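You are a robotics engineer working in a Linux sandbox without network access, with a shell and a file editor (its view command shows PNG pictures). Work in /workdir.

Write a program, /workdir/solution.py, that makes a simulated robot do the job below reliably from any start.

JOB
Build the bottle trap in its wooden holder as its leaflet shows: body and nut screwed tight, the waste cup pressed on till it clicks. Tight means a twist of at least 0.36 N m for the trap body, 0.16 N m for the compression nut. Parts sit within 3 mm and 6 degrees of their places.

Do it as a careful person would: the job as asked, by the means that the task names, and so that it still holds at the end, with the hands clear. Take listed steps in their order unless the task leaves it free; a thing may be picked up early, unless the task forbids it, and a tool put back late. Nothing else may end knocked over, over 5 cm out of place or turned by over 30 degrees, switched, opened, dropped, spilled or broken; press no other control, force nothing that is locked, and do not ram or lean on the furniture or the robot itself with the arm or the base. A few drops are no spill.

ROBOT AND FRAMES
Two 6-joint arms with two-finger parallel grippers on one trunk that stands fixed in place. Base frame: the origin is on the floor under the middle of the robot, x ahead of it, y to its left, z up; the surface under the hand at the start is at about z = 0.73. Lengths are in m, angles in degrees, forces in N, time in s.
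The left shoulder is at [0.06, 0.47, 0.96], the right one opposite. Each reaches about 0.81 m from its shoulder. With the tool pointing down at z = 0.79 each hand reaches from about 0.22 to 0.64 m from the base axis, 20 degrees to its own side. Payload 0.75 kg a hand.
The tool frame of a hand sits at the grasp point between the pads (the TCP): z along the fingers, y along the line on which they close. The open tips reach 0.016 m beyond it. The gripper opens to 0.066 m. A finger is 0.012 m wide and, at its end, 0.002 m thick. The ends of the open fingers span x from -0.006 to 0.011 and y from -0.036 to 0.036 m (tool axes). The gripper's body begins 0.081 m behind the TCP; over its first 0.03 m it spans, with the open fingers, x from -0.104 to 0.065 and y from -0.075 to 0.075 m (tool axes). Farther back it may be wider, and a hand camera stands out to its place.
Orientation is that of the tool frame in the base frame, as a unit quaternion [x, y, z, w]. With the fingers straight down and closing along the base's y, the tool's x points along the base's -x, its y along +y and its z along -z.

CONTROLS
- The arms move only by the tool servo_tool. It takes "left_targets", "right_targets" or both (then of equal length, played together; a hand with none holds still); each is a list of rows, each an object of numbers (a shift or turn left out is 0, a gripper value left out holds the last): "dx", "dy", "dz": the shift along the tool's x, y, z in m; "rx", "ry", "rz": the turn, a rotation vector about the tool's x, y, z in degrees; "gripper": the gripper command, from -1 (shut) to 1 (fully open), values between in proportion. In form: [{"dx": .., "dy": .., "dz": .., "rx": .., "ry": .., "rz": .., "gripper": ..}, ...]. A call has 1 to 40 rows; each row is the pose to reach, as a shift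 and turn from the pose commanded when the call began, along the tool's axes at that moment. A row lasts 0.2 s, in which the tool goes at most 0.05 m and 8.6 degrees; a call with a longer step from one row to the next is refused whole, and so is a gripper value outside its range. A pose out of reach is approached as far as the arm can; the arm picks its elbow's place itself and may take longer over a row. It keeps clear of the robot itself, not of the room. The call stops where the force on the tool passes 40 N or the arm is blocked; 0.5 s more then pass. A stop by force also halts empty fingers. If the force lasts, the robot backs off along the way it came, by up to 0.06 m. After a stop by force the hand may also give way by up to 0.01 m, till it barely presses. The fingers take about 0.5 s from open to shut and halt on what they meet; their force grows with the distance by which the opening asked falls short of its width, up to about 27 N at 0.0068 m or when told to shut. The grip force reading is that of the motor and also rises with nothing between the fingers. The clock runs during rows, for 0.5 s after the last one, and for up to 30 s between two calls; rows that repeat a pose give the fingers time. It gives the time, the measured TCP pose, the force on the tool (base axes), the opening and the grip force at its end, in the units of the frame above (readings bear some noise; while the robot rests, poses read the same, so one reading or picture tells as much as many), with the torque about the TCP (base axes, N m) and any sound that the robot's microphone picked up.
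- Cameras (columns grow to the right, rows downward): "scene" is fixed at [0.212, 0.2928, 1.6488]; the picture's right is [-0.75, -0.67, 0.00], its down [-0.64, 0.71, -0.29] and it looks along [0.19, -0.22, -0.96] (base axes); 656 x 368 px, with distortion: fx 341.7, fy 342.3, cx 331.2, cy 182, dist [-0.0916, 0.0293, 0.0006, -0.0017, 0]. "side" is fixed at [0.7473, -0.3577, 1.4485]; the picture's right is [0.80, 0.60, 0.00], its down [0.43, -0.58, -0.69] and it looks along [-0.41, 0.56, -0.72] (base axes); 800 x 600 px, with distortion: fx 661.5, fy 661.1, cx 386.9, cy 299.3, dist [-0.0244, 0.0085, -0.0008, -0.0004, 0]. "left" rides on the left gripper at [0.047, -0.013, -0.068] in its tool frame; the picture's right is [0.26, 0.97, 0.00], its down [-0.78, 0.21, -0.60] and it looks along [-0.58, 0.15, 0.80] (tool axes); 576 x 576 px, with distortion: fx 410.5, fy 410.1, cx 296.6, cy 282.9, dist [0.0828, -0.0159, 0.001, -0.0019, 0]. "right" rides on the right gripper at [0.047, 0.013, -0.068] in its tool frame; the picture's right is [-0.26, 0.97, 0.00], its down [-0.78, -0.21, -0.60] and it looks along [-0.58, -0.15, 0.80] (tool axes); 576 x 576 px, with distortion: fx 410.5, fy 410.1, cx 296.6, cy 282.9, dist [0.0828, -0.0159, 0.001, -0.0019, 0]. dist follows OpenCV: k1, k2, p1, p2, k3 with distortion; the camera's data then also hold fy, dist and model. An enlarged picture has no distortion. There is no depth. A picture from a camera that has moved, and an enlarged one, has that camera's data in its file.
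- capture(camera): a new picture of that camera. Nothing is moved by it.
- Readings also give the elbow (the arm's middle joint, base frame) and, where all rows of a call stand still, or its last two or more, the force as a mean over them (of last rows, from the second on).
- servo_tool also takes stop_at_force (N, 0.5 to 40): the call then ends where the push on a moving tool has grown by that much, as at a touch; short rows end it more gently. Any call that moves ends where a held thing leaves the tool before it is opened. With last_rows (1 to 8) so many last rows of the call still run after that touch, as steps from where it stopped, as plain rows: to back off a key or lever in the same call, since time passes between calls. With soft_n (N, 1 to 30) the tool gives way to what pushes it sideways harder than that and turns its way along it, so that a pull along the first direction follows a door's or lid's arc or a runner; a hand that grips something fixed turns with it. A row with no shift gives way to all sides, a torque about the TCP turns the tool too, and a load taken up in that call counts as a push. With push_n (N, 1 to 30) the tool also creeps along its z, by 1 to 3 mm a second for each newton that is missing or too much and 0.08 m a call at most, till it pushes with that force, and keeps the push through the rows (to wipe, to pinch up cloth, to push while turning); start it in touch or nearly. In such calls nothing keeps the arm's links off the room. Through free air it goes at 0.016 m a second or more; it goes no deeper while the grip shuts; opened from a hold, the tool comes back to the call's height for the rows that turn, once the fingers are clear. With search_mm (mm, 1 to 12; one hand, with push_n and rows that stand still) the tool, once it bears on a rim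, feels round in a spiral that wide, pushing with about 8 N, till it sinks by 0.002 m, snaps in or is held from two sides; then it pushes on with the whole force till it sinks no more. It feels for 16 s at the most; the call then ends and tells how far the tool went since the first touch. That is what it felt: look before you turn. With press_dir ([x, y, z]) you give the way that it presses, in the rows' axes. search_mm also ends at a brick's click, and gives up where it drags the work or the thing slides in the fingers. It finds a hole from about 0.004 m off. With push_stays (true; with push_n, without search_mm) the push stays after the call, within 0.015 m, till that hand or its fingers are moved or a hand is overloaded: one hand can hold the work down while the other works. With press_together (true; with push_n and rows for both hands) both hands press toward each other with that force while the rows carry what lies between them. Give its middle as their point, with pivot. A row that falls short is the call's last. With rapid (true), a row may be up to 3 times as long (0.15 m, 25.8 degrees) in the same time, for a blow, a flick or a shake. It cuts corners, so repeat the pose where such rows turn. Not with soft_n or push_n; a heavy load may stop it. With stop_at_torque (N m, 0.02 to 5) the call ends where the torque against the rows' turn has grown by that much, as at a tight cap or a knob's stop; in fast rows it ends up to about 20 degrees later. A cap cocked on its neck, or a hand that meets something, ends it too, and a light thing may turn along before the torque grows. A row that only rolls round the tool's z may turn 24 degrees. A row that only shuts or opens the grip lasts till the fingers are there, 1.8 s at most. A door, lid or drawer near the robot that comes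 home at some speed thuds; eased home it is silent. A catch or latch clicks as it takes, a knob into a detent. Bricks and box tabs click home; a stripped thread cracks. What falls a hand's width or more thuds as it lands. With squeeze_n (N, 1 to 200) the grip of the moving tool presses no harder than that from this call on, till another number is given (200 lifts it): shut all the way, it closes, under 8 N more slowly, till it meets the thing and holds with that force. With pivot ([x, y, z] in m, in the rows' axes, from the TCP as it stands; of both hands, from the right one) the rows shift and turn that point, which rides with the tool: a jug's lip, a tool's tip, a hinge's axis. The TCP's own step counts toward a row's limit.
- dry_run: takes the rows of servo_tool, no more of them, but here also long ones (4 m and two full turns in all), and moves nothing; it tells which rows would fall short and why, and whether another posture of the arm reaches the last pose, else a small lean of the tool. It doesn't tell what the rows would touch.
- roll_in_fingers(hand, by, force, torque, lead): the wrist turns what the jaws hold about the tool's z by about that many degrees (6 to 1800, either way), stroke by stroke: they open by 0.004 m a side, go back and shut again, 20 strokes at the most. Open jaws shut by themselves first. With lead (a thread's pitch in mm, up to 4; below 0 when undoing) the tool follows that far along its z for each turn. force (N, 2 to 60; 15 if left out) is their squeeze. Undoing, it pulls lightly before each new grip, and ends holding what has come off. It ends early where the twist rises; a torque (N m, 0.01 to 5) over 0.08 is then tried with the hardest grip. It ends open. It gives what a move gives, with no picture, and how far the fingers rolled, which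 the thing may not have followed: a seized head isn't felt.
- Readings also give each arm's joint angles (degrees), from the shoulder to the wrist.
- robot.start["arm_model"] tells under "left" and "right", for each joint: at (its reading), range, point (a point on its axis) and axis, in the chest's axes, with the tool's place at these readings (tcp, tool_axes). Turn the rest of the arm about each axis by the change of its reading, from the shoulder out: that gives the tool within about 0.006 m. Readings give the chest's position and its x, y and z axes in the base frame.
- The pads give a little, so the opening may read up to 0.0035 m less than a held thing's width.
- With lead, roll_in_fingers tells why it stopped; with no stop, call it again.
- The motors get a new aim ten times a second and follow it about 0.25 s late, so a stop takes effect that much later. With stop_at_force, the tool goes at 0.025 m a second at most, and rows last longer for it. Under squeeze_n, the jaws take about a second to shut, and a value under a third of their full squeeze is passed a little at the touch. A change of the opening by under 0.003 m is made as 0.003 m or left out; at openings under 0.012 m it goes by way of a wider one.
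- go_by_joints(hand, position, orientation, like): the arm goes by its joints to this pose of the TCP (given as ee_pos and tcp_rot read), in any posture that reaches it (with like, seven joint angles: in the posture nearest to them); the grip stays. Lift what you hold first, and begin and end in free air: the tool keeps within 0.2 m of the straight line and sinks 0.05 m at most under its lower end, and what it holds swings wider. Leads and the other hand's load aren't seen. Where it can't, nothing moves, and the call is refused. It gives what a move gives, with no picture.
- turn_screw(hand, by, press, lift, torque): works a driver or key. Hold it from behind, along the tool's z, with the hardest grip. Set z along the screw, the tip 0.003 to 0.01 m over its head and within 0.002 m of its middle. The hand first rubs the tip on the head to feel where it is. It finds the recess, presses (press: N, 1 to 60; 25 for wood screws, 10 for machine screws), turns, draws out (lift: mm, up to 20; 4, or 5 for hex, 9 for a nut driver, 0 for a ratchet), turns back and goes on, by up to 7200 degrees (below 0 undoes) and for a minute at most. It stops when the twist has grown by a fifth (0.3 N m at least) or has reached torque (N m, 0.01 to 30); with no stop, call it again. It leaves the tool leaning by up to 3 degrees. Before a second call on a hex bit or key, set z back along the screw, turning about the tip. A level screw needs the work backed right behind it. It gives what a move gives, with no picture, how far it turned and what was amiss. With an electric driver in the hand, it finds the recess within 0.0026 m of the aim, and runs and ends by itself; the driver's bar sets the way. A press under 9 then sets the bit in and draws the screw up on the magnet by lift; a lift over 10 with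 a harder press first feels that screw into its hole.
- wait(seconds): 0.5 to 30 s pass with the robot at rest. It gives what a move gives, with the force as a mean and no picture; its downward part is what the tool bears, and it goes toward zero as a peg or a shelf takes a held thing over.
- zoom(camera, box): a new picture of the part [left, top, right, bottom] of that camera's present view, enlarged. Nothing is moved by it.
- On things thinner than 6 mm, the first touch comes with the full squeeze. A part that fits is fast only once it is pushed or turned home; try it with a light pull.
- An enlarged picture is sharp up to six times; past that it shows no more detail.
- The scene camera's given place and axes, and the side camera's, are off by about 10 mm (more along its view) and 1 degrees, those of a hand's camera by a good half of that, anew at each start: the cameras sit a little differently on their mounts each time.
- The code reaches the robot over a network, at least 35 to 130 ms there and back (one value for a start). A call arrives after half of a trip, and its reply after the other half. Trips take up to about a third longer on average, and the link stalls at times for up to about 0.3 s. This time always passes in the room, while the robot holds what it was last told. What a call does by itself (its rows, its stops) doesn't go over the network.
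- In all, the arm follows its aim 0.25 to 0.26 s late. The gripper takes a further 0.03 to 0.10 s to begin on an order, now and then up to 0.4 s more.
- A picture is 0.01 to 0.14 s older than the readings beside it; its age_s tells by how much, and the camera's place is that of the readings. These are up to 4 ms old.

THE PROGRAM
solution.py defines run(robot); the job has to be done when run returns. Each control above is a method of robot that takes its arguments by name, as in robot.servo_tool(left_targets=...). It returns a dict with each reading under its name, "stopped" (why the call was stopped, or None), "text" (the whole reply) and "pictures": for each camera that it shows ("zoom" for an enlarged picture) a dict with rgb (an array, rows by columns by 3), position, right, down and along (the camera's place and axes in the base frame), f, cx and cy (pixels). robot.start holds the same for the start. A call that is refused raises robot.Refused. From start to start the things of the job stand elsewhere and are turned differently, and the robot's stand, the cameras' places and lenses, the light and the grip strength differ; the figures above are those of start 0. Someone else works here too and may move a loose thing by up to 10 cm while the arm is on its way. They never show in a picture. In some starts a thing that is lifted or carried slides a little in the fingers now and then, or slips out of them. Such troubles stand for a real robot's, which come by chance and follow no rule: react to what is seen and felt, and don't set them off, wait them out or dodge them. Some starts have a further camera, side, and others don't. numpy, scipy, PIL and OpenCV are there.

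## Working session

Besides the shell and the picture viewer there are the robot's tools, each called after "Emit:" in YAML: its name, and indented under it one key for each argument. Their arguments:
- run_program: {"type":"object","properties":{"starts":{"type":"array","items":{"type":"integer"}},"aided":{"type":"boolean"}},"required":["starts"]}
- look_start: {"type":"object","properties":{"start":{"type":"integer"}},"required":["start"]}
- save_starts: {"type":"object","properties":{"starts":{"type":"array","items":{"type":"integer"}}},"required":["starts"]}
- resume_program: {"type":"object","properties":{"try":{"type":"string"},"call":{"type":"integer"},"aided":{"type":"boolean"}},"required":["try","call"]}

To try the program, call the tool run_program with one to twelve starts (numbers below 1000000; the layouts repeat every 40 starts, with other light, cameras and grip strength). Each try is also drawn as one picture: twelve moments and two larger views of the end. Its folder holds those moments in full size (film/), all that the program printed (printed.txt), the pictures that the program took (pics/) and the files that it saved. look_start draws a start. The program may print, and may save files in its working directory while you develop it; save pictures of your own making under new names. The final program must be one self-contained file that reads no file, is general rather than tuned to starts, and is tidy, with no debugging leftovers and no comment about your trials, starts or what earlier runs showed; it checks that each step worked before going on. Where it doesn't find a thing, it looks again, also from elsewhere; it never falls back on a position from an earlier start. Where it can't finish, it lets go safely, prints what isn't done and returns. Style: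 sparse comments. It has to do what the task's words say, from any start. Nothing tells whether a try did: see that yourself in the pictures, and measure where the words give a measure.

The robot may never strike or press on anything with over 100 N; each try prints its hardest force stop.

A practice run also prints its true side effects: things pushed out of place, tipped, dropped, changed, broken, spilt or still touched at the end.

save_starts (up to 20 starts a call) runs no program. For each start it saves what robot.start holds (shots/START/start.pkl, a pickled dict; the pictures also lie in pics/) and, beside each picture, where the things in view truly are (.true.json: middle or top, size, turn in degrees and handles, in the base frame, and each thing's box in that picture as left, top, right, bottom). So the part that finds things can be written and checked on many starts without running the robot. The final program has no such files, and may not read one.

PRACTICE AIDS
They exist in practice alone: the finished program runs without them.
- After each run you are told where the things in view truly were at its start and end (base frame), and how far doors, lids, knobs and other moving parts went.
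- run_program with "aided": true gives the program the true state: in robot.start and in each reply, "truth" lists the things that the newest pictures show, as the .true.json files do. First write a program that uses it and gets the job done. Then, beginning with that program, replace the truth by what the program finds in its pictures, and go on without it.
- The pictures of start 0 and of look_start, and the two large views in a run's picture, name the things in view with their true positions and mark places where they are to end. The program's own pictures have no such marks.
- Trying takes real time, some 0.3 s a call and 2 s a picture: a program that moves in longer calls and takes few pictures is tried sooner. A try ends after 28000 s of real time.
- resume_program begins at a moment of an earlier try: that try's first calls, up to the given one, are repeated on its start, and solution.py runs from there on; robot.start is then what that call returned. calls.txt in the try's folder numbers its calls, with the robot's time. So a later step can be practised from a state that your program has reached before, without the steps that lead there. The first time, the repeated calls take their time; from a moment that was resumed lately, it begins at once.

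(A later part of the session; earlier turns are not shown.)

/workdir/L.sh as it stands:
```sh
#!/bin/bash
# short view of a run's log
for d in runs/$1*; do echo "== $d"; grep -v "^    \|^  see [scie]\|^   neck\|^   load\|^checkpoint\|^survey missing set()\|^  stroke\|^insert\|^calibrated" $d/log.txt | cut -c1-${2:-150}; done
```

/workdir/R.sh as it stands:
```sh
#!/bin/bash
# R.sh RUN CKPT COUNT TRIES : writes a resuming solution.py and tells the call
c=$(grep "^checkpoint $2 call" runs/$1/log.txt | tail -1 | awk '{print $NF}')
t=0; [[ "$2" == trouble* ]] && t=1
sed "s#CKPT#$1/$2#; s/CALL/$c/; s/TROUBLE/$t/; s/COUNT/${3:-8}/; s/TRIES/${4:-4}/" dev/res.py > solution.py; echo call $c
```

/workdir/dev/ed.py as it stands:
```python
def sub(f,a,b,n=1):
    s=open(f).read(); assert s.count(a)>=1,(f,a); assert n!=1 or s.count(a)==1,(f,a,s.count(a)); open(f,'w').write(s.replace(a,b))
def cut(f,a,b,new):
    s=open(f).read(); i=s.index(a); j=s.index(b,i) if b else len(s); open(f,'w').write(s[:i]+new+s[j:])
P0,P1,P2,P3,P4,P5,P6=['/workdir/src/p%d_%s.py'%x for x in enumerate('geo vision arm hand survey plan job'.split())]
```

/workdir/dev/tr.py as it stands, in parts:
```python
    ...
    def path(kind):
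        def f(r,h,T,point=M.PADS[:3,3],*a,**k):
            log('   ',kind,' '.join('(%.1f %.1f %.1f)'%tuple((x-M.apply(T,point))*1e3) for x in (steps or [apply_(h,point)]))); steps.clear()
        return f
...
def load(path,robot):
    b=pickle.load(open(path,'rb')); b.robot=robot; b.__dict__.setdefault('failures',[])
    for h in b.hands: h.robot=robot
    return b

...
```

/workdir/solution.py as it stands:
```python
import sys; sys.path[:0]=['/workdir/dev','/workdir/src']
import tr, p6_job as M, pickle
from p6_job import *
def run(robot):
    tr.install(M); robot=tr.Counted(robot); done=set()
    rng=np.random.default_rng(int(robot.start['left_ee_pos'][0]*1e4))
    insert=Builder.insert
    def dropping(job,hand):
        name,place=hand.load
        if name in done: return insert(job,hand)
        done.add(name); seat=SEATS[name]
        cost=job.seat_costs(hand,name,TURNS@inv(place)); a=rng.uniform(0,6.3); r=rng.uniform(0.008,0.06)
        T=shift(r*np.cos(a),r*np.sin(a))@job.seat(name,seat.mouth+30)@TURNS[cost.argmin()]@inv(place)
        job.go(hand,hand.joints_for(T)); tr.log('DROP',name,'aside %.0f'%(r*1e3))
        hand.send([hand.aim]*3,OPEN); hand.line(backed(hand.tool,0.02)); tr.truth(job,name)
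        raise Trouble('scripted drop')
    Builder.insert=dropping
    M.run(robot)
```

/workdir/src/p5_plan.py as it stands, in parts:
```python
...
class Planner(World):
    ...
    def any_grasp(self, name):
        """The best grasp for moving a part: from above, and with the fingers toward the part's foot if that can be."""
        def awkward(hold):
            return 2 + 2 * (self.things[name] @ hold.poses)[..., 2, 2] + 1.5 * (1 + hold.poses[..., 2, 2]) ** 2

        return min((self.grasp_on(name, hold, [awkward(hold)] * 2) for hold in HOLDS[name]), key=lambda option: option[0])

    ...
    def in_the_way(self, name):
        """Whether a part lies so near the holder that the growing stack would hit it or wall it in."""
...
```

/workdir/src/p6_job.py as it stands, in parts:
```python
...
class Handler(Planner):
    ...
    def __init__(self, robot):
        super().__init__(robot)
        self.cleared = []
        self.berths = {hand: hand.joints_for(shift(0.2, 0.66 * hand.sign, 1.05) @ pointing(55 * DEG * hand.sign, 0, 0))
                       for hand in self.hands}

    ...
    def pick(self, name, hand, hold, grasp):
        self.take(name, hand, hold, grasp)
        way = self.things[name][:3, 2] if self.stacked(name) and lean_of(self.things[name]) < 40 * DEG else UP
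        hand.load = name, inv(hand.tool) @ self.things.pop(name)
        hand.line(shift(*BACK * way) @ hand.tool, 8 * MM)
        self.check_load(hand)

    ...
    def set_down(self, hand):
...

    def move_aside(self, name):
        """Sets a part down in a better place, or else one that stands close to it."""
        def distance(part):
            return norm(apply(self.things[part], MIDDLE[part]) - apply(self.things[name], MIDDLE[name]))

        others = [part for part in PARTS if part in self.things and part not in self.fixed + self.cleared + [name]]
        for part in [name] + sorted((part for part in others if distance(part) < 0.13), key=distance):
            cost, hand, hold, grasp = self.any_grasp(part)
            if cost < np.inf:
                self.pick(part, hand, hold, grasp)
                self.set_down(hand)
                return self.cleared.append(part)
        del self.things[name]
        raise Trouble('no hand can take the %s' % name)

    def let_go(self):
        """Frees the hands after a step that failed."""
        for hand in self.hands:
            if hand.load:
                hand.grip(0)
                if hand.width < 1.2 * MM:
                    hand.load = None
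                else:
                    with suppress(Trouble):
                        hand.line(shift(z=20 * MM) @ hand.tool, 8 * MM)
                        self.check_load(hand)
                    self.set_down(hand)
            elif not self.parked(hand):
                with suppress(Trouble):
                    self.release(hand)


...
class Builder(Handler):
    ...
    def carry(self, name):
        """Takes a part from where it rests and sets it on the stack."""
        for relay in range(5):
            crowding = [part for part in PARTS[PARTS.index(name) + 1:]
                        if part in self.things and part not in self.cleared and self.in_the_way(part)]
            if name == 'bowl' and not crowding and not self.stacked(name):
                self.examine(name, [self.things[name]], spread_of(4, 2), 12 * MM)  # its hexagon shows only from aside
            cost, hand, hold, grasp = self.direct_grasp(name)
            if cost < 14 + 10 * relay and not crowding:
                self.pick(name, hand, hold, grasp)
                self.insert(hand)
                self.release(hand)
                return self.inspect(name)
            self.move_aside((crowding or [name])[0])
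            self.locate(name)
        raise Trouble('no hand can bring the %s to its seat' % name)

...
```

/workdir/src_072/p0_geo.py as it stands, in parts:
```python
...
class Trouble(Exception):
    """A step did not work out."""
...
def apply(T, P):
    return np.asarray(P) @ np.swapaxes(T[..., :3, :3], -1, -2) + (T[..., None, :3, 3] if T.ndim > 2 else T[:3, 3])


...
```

```bash
cd /workdir; cat > e.py <<'EOF'
import sys,re; sys.path[:0]=['dev']
from ed import *
cut(P6,"    def move_aside(","    def let_go(",'''    def movable(self):
        """The loose parts that haven't yet been moved aside twice."""
        return [part for part in PARTS if part in self.things and part not in self.fixed and self.moved.count(part) < 2]

    def move_aside(self, name):
        """Sets a part down in a better place, or else one that stands close to it."""
        def distance(part):
            return norm(apply(self.things[part], MIDDLE[part]) - apply(self.things[name], MIDDLE[name]))

        near = [part for part in self.movable() if part != name and distance(part) < 0.13]
        for part in [name] + sorted(near, key=distance):
            self.moved.append(part)
            cost, hand, hold, grasp = self.any_grasp(part)
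            if cost < np.inf:
                self.pick(part, hand, hold, grasp)
                return self.set_down(hand)
        del self.things[name]
        raise Trouble('no hand can take the %s' % name)

''')
sub(P6,"        self.cleared = []\n","        self.moved = []\n")
sub(P6,"""            crowding = [part for part in PARTS[PARTS.index(name) + 1:]
                        if part in self.things and part not in self.cleared and self.in_the_way(part)]
""","""            crowding = [part for part in self.movable() if part != name and self.in_the_way(part)]
""")
sub('dev/tr.py',"b.__dict__.setdefault('failures',[])","b.__dict__.setdefault('failures',[]); b.__dict__.setdefault('moved',[])")
EOF
python e.py; cat dev/res.py; grep "^checkpoint" runs/075_start41/log.txt | head -5; grep "^checkpoint" runs/075_start45/log.txt | head -5
```

```text
import sys; sys.path[:0]=['/workdir/dev','/workdir/src']
import tr, p6_job as M
def run(robot):
    tr.install(M); robot=tr.Counted(robot); robot.calls=CALL
    job=tr.load('/workdir/runs/CKPT.pkl',robot)
    if TROUBLE: job.persist(2,job.let_go)
    for name in [n for n in M.PARTS if n not in job.fixed][:COUNT]:
        if not job.persist(TRIES,job.fit_part,name): print('failed',name); break
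checkpoint cal call 80
checkpoint trouble115 call 115
checkpoint bowl call 184
checkpoint trouble217 call 217
checkpoint trouble456 call 456
checkpoint cal call 83
checkpoint trouble119 call 119
checkpoint bowl call 189
checkpoint trouble225 call 225
checkpoint trouble270 call 270
```

```bash
cd /workdir; ./R.sh 075_start41 trouble217 1 5
```

```text
call 217
```

Emit:
resume_program:
  try: "075_start41"
  call: 217

```text
start 41: the program ran to its end; ended at 654 s after 184 calls; force stops 0; side effects: bt oring is still touched; picture: runs/076_start41/film.png
truly, at the start (base frame, m): trap bowl middle [0.607, -0.086, 0.76], turned -13.0 degrees; bowl seal middle [0.347, -0.006, 0.746], turned -80.0 degrees; inlet tube middle [0.395, -0.231, 0.782], turned 7.0 degrees; tube seal middle [0.361, -0.084, 0.747], turned -80.0 degrees; basket strainer middle [0.367, 0.097, 0.744], turned 102.0 degrees; trap body middle [0.595, 0.13, 0.756], turned 166.0 degrees; compression nut middle [0.478, 0.092, 0.742], turned 161.0 degrees; waste cup middle [0.581, -0.261, 0.749], turned 91.0 degrees; seal rest middle [0.353, -0.04, 0.737], turned 10.0 degrees; tube stand middle [0.575, -0.185, 0.747], turned -90.0 degrees; soap tank middle [0.36, 0.26, 0.753], turned -90.0 degrees; drip dish middle [0.445, 0.26, 0.738], turned -90.0 degrees; bristle head middle [0.54, 0.26, 0.749], turned -90.0 degrees; tank cap middle [0.615, 0.26, 0.739], turned -90.0 degrees
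truly, at the end (base frame, m): trap bowl middle [0.484, -0.06, 0.768], turned 90.0 degrees; bowl seal middle [0.5, -0.048, 0.83], turned -50.0 degrees; inlet tube middle [0.395, -0.231, 0.782], turned 7.0 degrees; tube seal middle [0.361, -0.084, 0.747], turned -80.0 degrees; basket strainer middle [0.367, 0.097, 0.744], turned 102.0 degrees; trap body middle [0.595, 0.13, 0.756], turned 166.0 degrees; compression nut middle [0.478, 0.092, 0.742], turned 161.0 degrees; waste cup middle [0.581, -0.261, 0.749], turned 91.0 degrees; seal rest middle [0.353, -0.04, 0.737], turned 10.0 degrees; tube stand middle [0.575, -0.185, 0.747], turned -90.0 degrees; trap leaflet middle [0.809, -0.07, 0.863], turned -86.0 degrees; bristle head middle [0.54, 0.26, 0.749], turned -90.0 degrees; drip dish middle [0.445, 0.26, 0.738], turned -90.0 degrees; soap tank middle [0.36, 0.26, 0.753], turned -90.0 degrees; tank cap middle [0.615, 0.26, 0.739], turned -90.0 degrees; green tea towel middle [0.451, 0.609, 0.754], its own corners [[0.445, 0.627, 0.733], [0.539, 0.499, 0.745], [0.37, 0.534, 0.733], [0.411, 0.742, 0.733]], 23% lying open
Trouble: the bowl seal is not where it was
Trouble: the bowl seal is not where it was
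Trouble: the bowl seal is not where it was
Trouble: the bowl seal is not where it should be
Trouble: the bowl seal is not where it was
failed bowl seal
```

```bash
cd /workdir; ./L.sh 076 150 | grep -v "^survey missing"; ./R.sh 075_start45 trouble225 1 5
```

```text
== runs/076_start41
let go [None, 'bowl seal']
seek bowl seal t=354 c=233
  see FAIL examine bowl seal 0.29 189 #1
  see FAIL examine bowl seal 0.29 174 #2
  see FAIL examine bowl seal 0.83 59 #3
  see FAIL examine bowl seal 0.77 108 #4
  see FAIL examine bowl seal 0.73 62 #5
   !! inspect: the bowl seal is not where it should be
  sought bowl seal True t=408 c=268
take bowl seal right w 4 lean 23 [-46.5  44.5  70.9   8.7  43.2  74.7] t=408 c=268
  see FAIL spot bowl seal 0.64 82 #8
   !! take: the bowl seal is not where it was
let go [None, None]
  inspect bowl seal [45.  18.5 67.4] t=429 c=280
take bowl seal right w 4 lean 24 [-41.7  43.5  73.1  -9.4  40.9 -87.2] t=429 c=280
  see FAIL spot bowl seal 0.63 249 #11
   !! take: the bowl seal is not where it was
let go [None, None]
  see FAIL examine bowl seal 0.86 37 #12
  inspect bowl seal [45.  18.  66.9] t=467 c=298
take bowl seal left w 4 lean 39 [ 56.7  55.7  54.6 -30.5  39.8  16. ] t=467 c=298
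  see FAIL spot bowl seal 0.42 67 #15
   !! take: the bowl seal is not where it was
let go [None, None]
  see FAIL examine bowl seal 0.86 39 #16
  see FAIL examine bowl seal 0.75 24 #17
  see FAIL examine bowl seal 0.56 172 #18
   !! inspect: the bowl seal is not where it should be
let go [None, None]
seek bowl seal t=529 c=337
  see FAIL examine bowl seal 0.34 607 #19
  see FAIL examine bowl seal 0.20 227 #20
  see FAIL examine bowl seal 0.35 609 #21
  see FAIL examine bowl seal 0.84 58 #22
  see FAIL examine bowl seal 0.80 53 #23
  see FAIL examine bowl seal 0.59 131 #24
   !! inspect: the bowl seal is not where it should be
  sought bowl seal True t=617 c=380
take bowl seal right w 4 lean 38 [-57.   55.7  55.1  42.   67.3  46.4] t=617 c=380
  see FAIL check_load bowl seal 0.74 82 #28
   !! check_load: the bowl seal is not where it was
call 225
```

Emit:
resume_program:
  try: "075_start45"
  call: 225

```text
start 45: the program ran to its end; ended at 487 s after 84 calls; force stops 0; side effects: none; picture: runs/077_start45/film.png
truly, at the start (base frame, m): trap bowl middle [0.432, 0.151, 0.76], turned -14.0 degrees; bowl seal middle [0.289, 0.11, 0.746], turned -100.0 degrees; inlet tube middle [0.374, -0.063, 0.782], turned -23.0 degrees; tube seal middle [0.275, 0.031, 0.747], turned -100.0 degrees; basket strainer middle [0.316, 0.222, 0.744], turned -90.0 degrees; trap body middle [0.487, 0.25, 0.756], turned 176.0 degrees; compression nut middle [0.274, -0.185, 0.742], turned -154.0 degrees; waste cup middle [0.578, 0.059, 0.749], turned 4.0 degrees; seal rest middle [0.283, 0.075, 0.737], turned -10.0 degrees; tube stand middle [0.525, -0.085, 0.747], turned -90.0 degrees; soap tank middle [0.31, 0.36, 0.753], turned -90.0 degrees; drip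 dish middle [0.395, 0.36, 0.738], turned -90.0 degrees; bristle head middle [0.49, 0.36, 0.749], turned -90.0 degrees; tank cap middle [0.565, 0.36, 0.739], turned -90.0 degrees
truly, at the end (base frame, m): trap bowl middle [0.435, 0.04, 0.768], turned -91.0 degrees; bowl seal middle [0.435, 0.039, 0.784], turned -67.0 degrees; inlet tube middle [0.377, -0.072, 0.782], turned -19.0 degrees; tube seal middle [0.275, 0.031, 0.747], turned -100.0 degrees; basket strainer middle [0.316, 0.222, 0.744], turned -90.0 degrees; trap body middle [0.487, 0.25, 0.756], turned 176.0 degrees; compression nut middle [0.274, -0.185, 0.742], turned -154.0 degrees; waste cup middle [0.578, 0.059, 0.749], turned 4.0 degrees; seal rest middle [0.283, 0.075, 0.737], turned -10.0 degrees; tube stand middle [0.525, -0.085, 0.747], turned -90.0 degrees; trap leaflet middle [0.748, 0.071, 0.863], turned -89.0 degrees; bristle head middle [0.49, 0.36, 0.749], turned -90.0 degrees; drip dish middle [0.395, 0.36, 0.738], turned -90.0 degrees; plate divider middle [0.375, -0.53, 0.778], turned -90.0 degrees; soap tank middle [0.31, 0.36, 0.753], turned -90.0 degrees; tank cap middle [0.565, 0.36, 0.739], turned -90.0 degrees
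```

```bash
cd /workdir; ./L.sh 077 150 | grep -v "^survey missing"
```

```text
== runs/077_start45
let go ['bowl seal', None]
seek bowl seal t=403 c=241
  sought bowl seal True t=415 c=257
take bowl seal left w 4 lean 66 [ 25.6  61.3  62.3  69.1  81.4 -52.5] t=415 c=257
  inspect bowl seal [44.3  0.3  0. ] t=486 c=309
```

```bash
cd /workdir; ls; wc -l src/*; cat build.py; cat src/p0_geo.py src/p1_vision.py
```

```text
C.sh
D.sh
L.sh
R.sh
__pycache__
build.py
dev
e.py
m.py
pics
rect.py
runs
shots
solution.py
src
src_049
src_065
src_072
start0
summ.py
t.py
t10.py
t11.py
t12.py
t13.py
t14.py
t15.py
t16.py
t17.py
t18.py
t19.py
t2.py
t20.py
t21.py
t22.py
t23.py
t24.py
t25.py
t26.py
t27.py
t28.py
t29.py
t2b.py
t3.py
t30.py
t31.py
t32.py
t33.py
t34.py
t35.py
t36.py
t37.py
t38.py
t39.py
t4.py
t40.py
t41.py
t42.py
t43.py
t44.py
t45.py
t46.py
t47.py
t48.py
t49.py
t5.py
t50.py
t51.py
t52.py
t6.py
t7.py
t8.py
t9.py
util.py
v
      0 src/__pycache__
     95 src/p0_geo.py
    361 src/p1_vision.py
    190 src/p2_arm.py
    130 src/p3_hand.py
    275 src/p4_survey.py
    308 src/p5_plan.py
    479 src/p6_job.py
   1838 total
import re,glob,sys
out=[]
for f in sorted(glob.glob('/workdir/src/p[0-9]_*.py')):
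    s=re.sub(r'^from p\d_\w+ import \*\n','',open(f).read(),flags=re.M).strip('\n')
    out.append(s)
open(sys.argv[1] if len(sys.argv)>1 else '/workdir/solution.py','w').write('\n\n\n'.join(out)+'\n')
from collections import namedtuple
from contextlib import contextmanager, suppress
from copy import copy
from functools import cached_property
from itertools import islice, product

import cv2
import numpy as np
from numpy.linalg import inv, norm
from scipy.optimize import least_squares
from scipy.spatial import ConvexHull
from scipy.spatial.transform import Rotation

MM = 1e-3
DEG = np.pi / 180
UP = np.array([0.0, 0.0, 1.0])
TABLE = 0.73


class Trouble(Exception):
    """A step did not work out."""


# ---------------------------------------------------------------- geometry

def pose(R=np.eye(3), p=(0, 0, 0)):
    T = np.eye(4)
    T[:3, :3], T[:3, 3] = R, p
    return T


def shift(x=0.0, y=0.0, z=0.0):
    return pose(p=(x, y, z))


def spin(axis, angle):
    """Turns about a coordinate axis, for any array of angles."""
    c, s = np.cos(angle), np.sin(angle)
    i, j = (axis + 1) % 3, (axis + 2) % 3
    T = np.zeros(np.shape(angle) + (4, 4))
    T[..., axis, axis] = T[..., 3, 3] = 1
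    T[..., i, i] = T[..., j, j] = c
    T[..., j, i], T[..., i, j] = s, -s
    return T


def rot(v):
    return Rotation.from_rotvec(v).as_matrix()


def rotvec(R):
    return Rotation.from_matrix(R).as_rotvec()


def twist(d):
    return pose(rot(d[3:]), d[:3])


def untwist(T):
    return np.concatenate([T[..., :3, 3], rotvec(T[..., :3, :3])], -1)


def apply(T, P):
    return np.asarray(P) @ np.swapaxes(T[..., :3, :3], -1, -2) + (T[..., None, :3, 3] if T.ndim > 2 else T[:3, 3])


def unit(v):
    return v / (norm(v, axis=-1, keepdims=True) + 1e-12)


def wrap(angle, period=2 * np.pi):
    return (angle + period / 2) % period - period / 2


def heading(v):
    return np.arctan2(v[..., 1], v[..., 0])


def lean_of(T):
    return np.arccos(np.clip(T[..., 2, 2], -1, 1))


def align(a, b):
    """The shortest turn that takes direction a to direction b."""
    c = np.cross(a, b)
    return rot(unit(c) * np.arctan2(norm(c), a @ b))


def between(A, B, t):
    return pose(rot(t * rotvec(B[:3, :3] @ A[:3, :3].T)) @ A[:3, :3], A[:3, 3] + t * (B[:3, 3] - A[:3, 3]))


def pointing(azimuth, lean, roll):
    """Tool axes: fingers leaning from straight down toward an azimuth, then rolled."""
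    return spin(2, azimuth) @ spin(1, np.pi - lean) @ spin(2, roll)
from p0_geo import *


# ------------------------------------------------------------------ shapes
# Sizes are given in mm. A shape is a list of solids; each yields edge points and blocks rays.

def along(segments, step):
    points, tangents = [np.zeros((0, 3))], [np.zeros((0, 3))]
    for p, q in segments:
        count = max(1, int(norm(q - p) / step))
        points.append(p + (np.arange(count)[:, None] + 0.5) / count * (q - p))
        tangents.append(np.tile(unit(q - p), (count, 1)))
    return np.vstack(points), np.vstack(tangents)


class Lathe:
    """A turned solid: its (r, z) outline and the rings of it that show as edges."""

    CELL = 0.2 * MM

    def __init__(self, outline, rings):
        self.outline, self.rings = np.array(outline) * MM, np.array(rings) * MM
        self.radius, self.top = self.outline.max(0)
        self.bottom = self.outline[:, 1].min()
        cells = (self.outline - [0, self.bottom - MM]) / self.CELL
        section = np.zeros((int(cells[:, 1].max()) + 6, int(cells[:, 0].max()) + 6), np.uint8)
        cv2.fillPoly(section, [np.round(cells * 16).astype(np.int32)], 1, shift=4)
        self.section = cv2.erode(section, np.ones((5, 5), np.uint8)).astype(bool)
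        self.hull = ConvexHull(np.vstack([self.outline, self.outline * [-1, 1]])).equations

    def edges(self, eye, step):
        sides = []
        for (r0, z0), (r1, z1) in zip(self.outline[:-1], self.outline[1:]):
            if z1 - z0 > 2.5 * MM and r0 > 0:
                cosine = (r0 + (r1 - r0) / (z1 - z0) * (eye[2] - z0)) / (norm(eye[:2]) + 1e-9)
                if abs(cosine) < 1:
                    for a in heading(eye) + np.array([-1, 1]) * np.arccos(cosine):
                        out = np.array([np.cos(a), np.sin(a), 0])
                        sides.append((r0 * out + z0 * UP, r1 * out + z1 * UP))
        points, tangents = ([part] for part in along(sides, step))
        for r, z in self.rings:
            a = np.linspace(0, 2 * np.pi, max(12, int(2 * np.pi * r / step)), endpoint=False)
            points.append(np.c_[r * np.cos(a), r * np.sin(a), 0 * a + z])
            tangents.append(np.c_[-np.sin(a), np.cos(a), 0 * a])
        return np.vstack(points), np.vstack(tangents)

    def blocks(self, P, eye):
        ray, size = unit(eye - P), np.hypot(self.radius, (self.top - self.bottom) / 2)
        to_middle = (self.top + self.bottom) / 2 * UP - P
        closest = (to_middle * ray).sum(1)
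        near = norm(to_middle - closest[:, None] * ray, axis=1) < size
        t = np.maximum(closest[near] - size, 0)[:, None] + np.arange(0, 2 * size, 0.8 * MM)
        X = P[near, None] + ray[near, None] * t[..., None]
        row = np.clip(((X[..., 2] - self.bottom + MM) / self.CELL + 0.5).astype(int), 0, len(self.section) - 1)
        column = (np.hypot(X[..., 0], X[..., 1]) / self.CELL + 0.5).astype(int)
        near[near] = self.section[row, np.minimum(column, self.section.shape[1] - 1)].any(1)
        return near

    def gap(self, P):
        return (np.c_[np.hypot(P[:, 0], P[:, 1]), P[:, 2]] @ self.hull[:, :2].T + self.hull[:, 2]).max(1)

    def corners(self):
        a = np.arange(16) * np.pi / 8
        return np.vstack([np.c_[r * np.cos(a), r * np.sin(a), 0 * a + z] for r, z in self.outline])


class Block:
    """The convex solid round some points (or none), with straight edges."""

    def __init__(self, points, segments=()):
        self.points, self.segments = np.reshape(points, (-1, 3)) * MM, np.array(segments) * MM
        self.faces = np.unique(ConvexHull(self.points).equations.round(7) if len(points) else [[0, 0, 0, 1.0]], axis=0)

    def edges(self, eye, step):
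        return along(self.segments, step)

    def blocks(self, P, eye):
        a, b = (X @ self.faces[:, :3].T + self.faces[:, 3] + 0.3 * MM for X in (P, eye))
        t = a / (a - b + 1e-12)
        return ~((a > 0) & (b > 0)).any(1) & (np.where(a > 0, t, 0).max(1) < np.where(b > 0, t, 1).min(1))

    def gap(self, P):
        return (P @ self.faces[:, :3].T + self.faces[:, 3]).max(1)

    def corners(self):
        return self.points


class Moved:
    """A solid in another place."""

    def __init__(self, solid, frame):
        self.solid, self.frame, self.back = solid, frame, inv(frame)

    def edges(self, eye, step):
        P, D = self.solid.edges(apply(self.back, eye), step)
        return apply(self.frame, P), D @ self.frame[:3, :3].T

    def blocks(self, P, eye):
        return self.solid.blocks(apply(self.back, P), apply(self.back, eye))

    def gap(self, P):
        return self.solid.gap(apply(self.back, P))

    def corners(self):
        return apply(self.frame, self.solid.corners())


def prism(polygon, bottom, top, shown='t', solid=True):
    """shown: edges at the (t)op, at the (b)ottom and (v)ertical ones."""
    low, high = (np.c_[polygon, np.full(len(polygon), z)] for z in (bottom, top))
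    edges = {'t': zip(high, np.roll(high, 1, 0)), 'b': zip(low, np.roll(low, 1, 0)), 'v': zip(low, high)}
    return Block(np.vstack([low, high]) if solid else [], [edge for kind in shown for edge in edges[kind]])


def hexagon(radius):
    a = np.arange(6) * np.pi / 3
    return radius * np.c_[np.cos(a), np.sin(a)]


def oblong(x, y):
    return [(x, -y), (x, y), (-x, y), (-x, -y)]


def ring(inner, outer, height):
    outline = [(inner, 0.8), (inner + 0.8, 0), (outer - 0.5, 0), (outer, 0.5), (outer, height - 0.5),
               (outer - 0.5, height), (inner + 0.8, height), (inner, height - 0.8)]
    return [Lathe(outline, [outline[k] for k in (0, 3, 4, 7)])]


def disc(radius, bottom, top):
    return Lathe([(0, bottom), (radius, bottom), (radius, top), (0, top)], [(radius, top)])


def finger_outline(width):
    segments = []
    for side in (-1, 1):
        y = width / MM / 2 - 0.2
        segments += [((-1.5, side * (y + 0.1), 15.1), (-13.3, side * (y + 3.36), -17.3)),
                     ((-0.5, side * y, 16), (7.8, side * y, 16)),
                     ((8.7, side * (y + 2.3), 15.1), (13.1, side * (y + 12.2), -7.3))]
    return [Block([], segments)]


def finger_solids(width):
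    """The fingers with some margin, for what they hide."""
    y = width / MM / 2
    return [Block([(x, side * (y + out), z) for z, xs, outs in ((18, (-2.5, 10), (-1.2, 3)), (-42, (-24, 22), (4, 32)))
                   for x in xs for out in outs]) for side in (-1, 1)]


OUTLET = shift(z=40 * MM) @ spin(1, np.pi / 2)
SHAPES = {
    'holder': [prism(oblong(54.95, 54.95), 0, 8), prism(hexagon(23.74), 10, 24, solid=False),
               Lathe([(0, 8), (41.8, 8), (41.8, 24), (0, 24)], [(41.8, 8), (41.8, 24)])]
    + [Moved(disc(3.6, 8, 8.5), shift(x * MM, y * MM)) for x, y in oblong(45, 45)],
    'bowl': [Lathe([(0, 20.7), (27.15, 20.7), (27.15, 39.9), (29.1, 39.9), (29.1, 43.9), (24.5, 43.9), (24.5, 59),
                    (23.4, 60), (21, 60), (21, 22), (0, 22)],
                   [(27.15, 20.7), (29.1, 39.9), (29.1, 43.9), (24.5, 43.9), (24.5, 59), (23.4, 60), (21, 60), (21, 22)]),
             prism(hexagon(23.2), 0, 20.7, 'bv')],
    'bowl seal': ring(25.2, 29.5, 4),
    'body': [Lathe([(26.1, 0), (29, 0), (29.6, 1), (29.6, 14), (29.3, 14), (29.3, 60), (26.2, 64.9), (20.9, 64.9),
                    (20.9, 79), (20, 80), (17.8, 80), (16.8, 79), (16.8, 60), (26.1, 60)],
                   [(26.1, 0), (29.1, 0.1), (29.6, 14), (29.3, 60), (26.2, 64.9), (20.8, 64.9), (20, 80), (17.8, 80),
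                    (16.8, 79)]),
             Moved(Lathe([(15, 27), (17.55, 27), (17.55, 51.1), (17, 52.1), (15, 52.1)], [(17, 52.1), (15, 52.1)]),
                   OUTLET)],
    'tube': [Lathe([(12.9, 0), (16, 0), (16, 65.4), (19.9, 65.4), (19.9, 67.8), (16, 67.8), (16, 104), (15.2, 105),
                    (12.9, 105)],
                   [(15.9, 0.3), (16.1, 65.3), (19.8, 65.3), (19.9, 67.6), (16, 68), (16, 104), (15.2, 105), (12.9, 105)])],
    'tube seal': ring(16.4, 20.5, 6),
    'nut': [Lathe([(22.4, 0), (26.6, 0), (26.6, 23.3), (26.1, 24), (17.3, 24), (16.7, 23.4), (16.7, 20.7), (22.4, 20.7)],
                  [(22.4, 0), (26.6, 0), (26.6, 20.2), (26.2, 23.7), (17.3, 24), (16.7, 23.4), (16.7, 20.7)])],
    'cup': [Lathe([(16, 0), (19.5, 0), (19.5, 15), (27.9, 21), (27.9, 36), (30, 37), (30, 39), (25.9, 39), (24.9, 38),
                   (24.9, 23), (12, 19), (16, 17)],
                  [(16, 0), (19.5, 0), (19.5, 15), (27.9, 21), (30, 39), (25.9, 39), (24.9, 38), (24.9, 23)])],
    'strainer': [Lathe([(0, 0), (21, 0), (23.5, 2.5), (23.5, 8.65), (2.9, 8.65), (2.9, 19.1), (6.85, 19.1),
                        (6.85, 27.8), (5.5, 28.8), (0, 28.8)],
                       [(21, 0), (23.5, 2.5), (23.5, 8.65), (6.85, 19.1), (5.5, 28.8)])],
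    'seal rest': [prism(oblong(35, 70), 0, 6), prism(oblong(12, 70), 6, 14)],
    'tube stand': [prism(oblong(30, 30), 0, 10), disc(11.5, 10, 34)],
    'soap tank': [Lathe([(0, 0), (23.5, 0), (23.5, 36), (20, 40), (13.3, 40), (13.3, 46), (9.5, 46), (9.5, 41),
                         (0, 41)], [(23.5, 36), (13.3, 46), (9.5, 46)])],
    'drip dish': [Lathe([(0, 0), (37, 0), (37, 16), (31, 16), (31, 4), (0, 4)], [(37, 16), (31, 16), (31, 4)])],
    'bristle head': [disc(28, 0, 28), disc(11.5, 28, 39)],
    'tank cap': [disc(13.5, 0, 18)],
    'leaflet': [Block([(x, y, z) for x, z in ((0, 0), (193, 0), (96.5, 265)) for y in (-212, 212)])],
}
CORNERS = {name: np.vstack([solid.corners() for solid in shape]) for name, shape in SHAPES.items()}
MIDDLE = {name: (P.min(0) + P.max(0)) / 2 for name, P in CORNERS.items()}
RADIUS = {name: norm(P - MIDDLE[name], axis=1).max() for name, P in CORNERS.items()}


# ------------------------------------------------------------------ vision

class View:
    """An undistorted picture, its camera's pose, and the things (shape, pose) that may hide others in it."""

    def __init__(self, picture, camera=None, screens=()):
        given = Rotation.from_matrix(np.c_[picture['right'], picture['down'], picture['along']]).as_matrix()
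        self.given = pose(given, picture['position'])
        self.camera = self.given if camera is None else camera
        self.screens = list(screens)
        self.f, self.centre, rgb = float(picture['f']), np.array([picture['cx'], picture['cy']]), picture['rgb']
        self.size = np.array(rgb.shape[1::-1])
        self.valid = picture.get('valid', np.ones(rgb.shape[:2], np.uint8))
        if 'dist' in picture:
            lens, plain = (np.array([[self.f, 0, self.centre[0]], [0, fy, self.centre[1]], [0, 0, 1]])
                           for fy in (picture['fy'], self.f))
            maps = cv2.initUndistortRectifyMap(lens, np.array(picture['dist'], float), None, plain,
                                               rgb.shape[1::-1], cv2.CV_32FC1)
            rgb = cv2.remap(rgb, *maps, cv2.INTER_CUBIC, borderMode=cv2.BORDER_REPLICATE)
            self.valid = cv2.remap(self.valid, *maps, cv2.INTER_NEAREST)
        self.valid = cv2.erode(self.valid, np.ones((7, 7), np.uint8), borderValue=0)
        self.rgb = rgb
        r, g, b = np.moveaxis(np.log(cv2.GaussianBlur(rgb.astype(np.float32), (0, 0), 0.8) + 25), 2, 0)
        self.tones = np.dstack([(r + g + b) / 3, r - b, g - (r + b) / 2])

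    @property
    def eye(self):
        return self.camera[:3, 3]

    def shrunk(self, f):
        """The same view with a focal length of f pixels at the most."""
        size = np.round(self.size * min(1, f / self.f)).astype(int)
        scale, (right, down, along) = size[0] / self.size[0], self.camera[:3, :3].T
        rgb, valid = (cv2.resize(image, tuple(size.tolist()), interpolation=cv2.INTER_AREA) for image in (self.rgb, self.valid))
        cx, cy = (self.centre + 0.5) * scale - 0.5
        view = View(dict(rgb=rgb, valid=valid, position=self.eye, right=right, down=down, along=along, f=self.f * scale,
                         cx=cx, cy=cy), screens=self.screens)
        view.backdrop = self.backdrop
        return view

    @cached_property
    def ridges(self):
        """For each of twelve directions, a blurred map of the edges that run that way."""
        tones = cv2.GaussianBlur(self.tones, (0, 0), 0.9)
        gx, gy = cv2.Sobel(tones, -1, 1, 0) / 8, cv2.Sobel(tones, -1, 0, 1) / 8
        xx, xy, yy = (gx * gx).sum(2), (gx * gy).sum(2), (gy * gy).sum(2)
        maps = []
        for c, s in np.float32([np.cos(np.arange(12) * np.pi / 12), np.sin(np.arange(12) * np.pi / 12)]).T:
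            across = xx * s * s - 2 * xy * s * c + yy * c * c
            edge = self.valid * across / (across + 12 * (xx + yy - across) + 0.015 ** 2)
            maps.append(cv2.GaussianBlur(cv2.dilate(edge, np.ones((3, 3))), (0, 0), 1.5))
        return np.array(maps)

    @cached_property
    def backdrop(self):
        return np.median(self.tones[::4, ::4][self.valid[::4, ::4] > 0], 0)

    def directions(self, P, D):
        return np.round(heading(self.pixels(P + 1e-4 * D) - self.pixels(P)) / np.pi * 12).astype(int) % 12

    def pixels(self, P):
        X = apply(inv(self.camera), P)
        return X[..., :2] / np.maximum(X[..., 2:], 1e-3) * self.f + self.centre

    def rays(self, pixels):
        uv = (np.asarray(pixels) - self.centre) / self.f
        return unit(np.concatenate([uv, np.ones_like(uv[..., :1])], -1)) @ self.camera[:3, :3].T

    def shows(self, P):
        u = np.clip(self.pixels(P), 0, self.size - 1).astype(int)
        return self.valid[u[..., 1], u[..., 0]] > 0

    def open_to(self, P, things):
        seen = np.ones(len(P), bool)
        for shape, place in things:
            back = inv(place)
            for solid in shape:
                seen[seen] = ~solid.blocks(apply(back, P[seen]), apply(back, self.eye))
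        return seen

    def outline(self, shape, T, spacing=5):
        """Points and tangents of the edges of a thing that this view shows, and their share of those facing it."""
        eye = apply(inv(T), self.eye)
        step = max(spacing * norm(eye) / self.f, 0.8 * MM)
        P, D = (np.vstack(column) for column in zip(*(solid.edges(eye, step) for solid in shape)))
        P, D = apply(T, P), D @ T[:3, :3].T
        facing = self.open_to(P, [(shape, T)])
        seen = facing & self.shows(P)
        seen[seen] = self.open_to(P[seen], self.screens)
        return P[seen], D[seen], seen.sum() / max(facing.sum(), 1)

    def scan(self, P, D, reach):
        """Looks across each edge point: the pixel shift per metre, the offsets of edges found, and their strengths."""
        u = self.pixels(P)
        tangent = unit(self.pixels(P + 1e-4 * D) - u)
        normal = np.c_[-tangent[:, 1], tangent[:, 0]]
        steps = np.arange(-reach - 1, reach + 1.01, 0.5)
        profile = 0
        for aside in (-2, 0, 2):
            at = (u[:, None] + normal[:, None] * steps[:, None] + aside * tangent[:, None]).astype(np.float32)
            profile += cv2.remap(self.tones, at[..., 0], at[..., 1], cv2.INTER_CUBIC, borderMode=cv2.BORDER_REPLICATE)
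        slope = norm(profile[:, 2:] - profile[:, :-2], axis=2) / 3
        a, b, c = slope[:, :-2], slope[:, 1:-1], slope[:, 2:]
        peak = (b > a) & (b >= c)
        offsets = steps[2:-2] + np.where(peak, 0.25 * (a - c) / np.minimum(a - 2 * b + c, -1e-9), 0)
        X = apply(inv(self.camera), P)
        gain = np.c_[normal, -(normal * X[:, :2]).sum(1) / X[:, 2]] * self.f / X[:, 2:] @ self.camera[:3, :3].T
        return gain, offsets, peak * b ** 2 / (b ** 2 + 0.02 ** 2)


Fit = namedtuple('Fit', 'pose score count share information')


def fit(view, shape, T, spread, reaches=(12, 5, 3)):
    """Moves a shape onto the edges in a view. spread: how unsure its pose is, as a twist in its own axes."""
    prior, stiffness = T, np.diag(np.array(spread, float) ** -2)
    for reach in reaches:
        P, D, share = view.outline(shape, T)
        if not len(P):
            return Fit(T, 0.0, 0, 0.0, np.zeros((6, 6)))
        gain, offsets, strength = view.scan(P, D, reach)
        gain = gain @ T[:3, :3]
        J = np.c_[gain, np.cross(apply(inv(T), P), gain)]
        so_far, d = untwist(inv(prior) @ T), np.zeros(6)
        for blur in np.geomspace(reach / 2, max(0.6, reach / 6), 8):
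            gaps = offsets - (J @ d)[:, None]
            votes = strength * np.exp(-0.5 * (gaps / blur) ** 2)
            total = votes.sum(1)
            weighted = J.T * (0.3 * total / (total + 0.2) / blur ** 2)
            pull = weighted @ ((votes * gaps).sum(1) / (total + 1e-12))
            d += np.linalg.solve(weighted @ J + stiffness, pull - stiffness @ (so_far + d))
        T = T @ twist(d)
    leeway = np.maximum(1, 0.15 * MM * norm(gain, axis=1))[:, None]
    hits = (strength * np.exp(-0.5 * ((offsets - (J @ d)[:, None]) / leeway) ** 2)).max(1)
    ways = np.cos((view.directions(P, D)[:, None] - np.arange(12)) * np.pi / 12) ** 2 + 0.01
    weakest = (hits @ ways / np.maximum(ways.sum(0), 0.15 * len(hits))).min()  # one straight edge alone is no match
    return Fit(T, min(hits.mean(), weakest + 0.08), len(hits), share, weighted @ J)


def peaks(votes, count, apart):
    votes = votes.copy()
    for _ in range(count):
        y, x = np.unravel_index(votes.argmax(), votes.shape)
        cv2.circle(votes, (int(x), int(y)), apart, 0, -1)
        yield x, y


def slide(view, shape, T, span):
    """How well a shape's outline matches the picture at each shift of up to span, and the outline's middle."""
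    P, D, _ = view.outline(shape, T, 6)
    radius = int(span * view.f / norm(T[:3, 3] - view.eye)) + 2
    votes = np.zeros((2 * radius + 1, 2 * radius + 1), np.float32)
    if len(P) < 8:
        return votes, T[:3, 3]
    ridges = np.pad(view.ridges, [(0, 0), (radius, radius), (radius, radius)])
    for k, (x, y) in zip(view.directions(P, D), np.round(view.pixels(P)).astype(int)):
        votes += ridges[k, y:y + 2 * radius + 1, x:x + 2 * radius + 1]
    return votes / len(P), P.mean(0)


def search(view, shape, T, spread, span, count=3):
    """Fits a shape that may be up to span away from T, sideways in the view."""
    votes, middle = slide(view, shape, T, span)
    sight, starts = middle - view.eye, [T]
    for peak in peaks(votes, count * bool(votes.any()), 8):
        ray = view.rays(view.pixels(middle) + peak - len(votes) // 2)
        starts.append(shift(*ray * norm(sight) - sight) @ T)
    return max((fit(view, shape, S, spread) for S in starts), key=lambda found: found.score)wc: src/__pycache__: Is a directory
```

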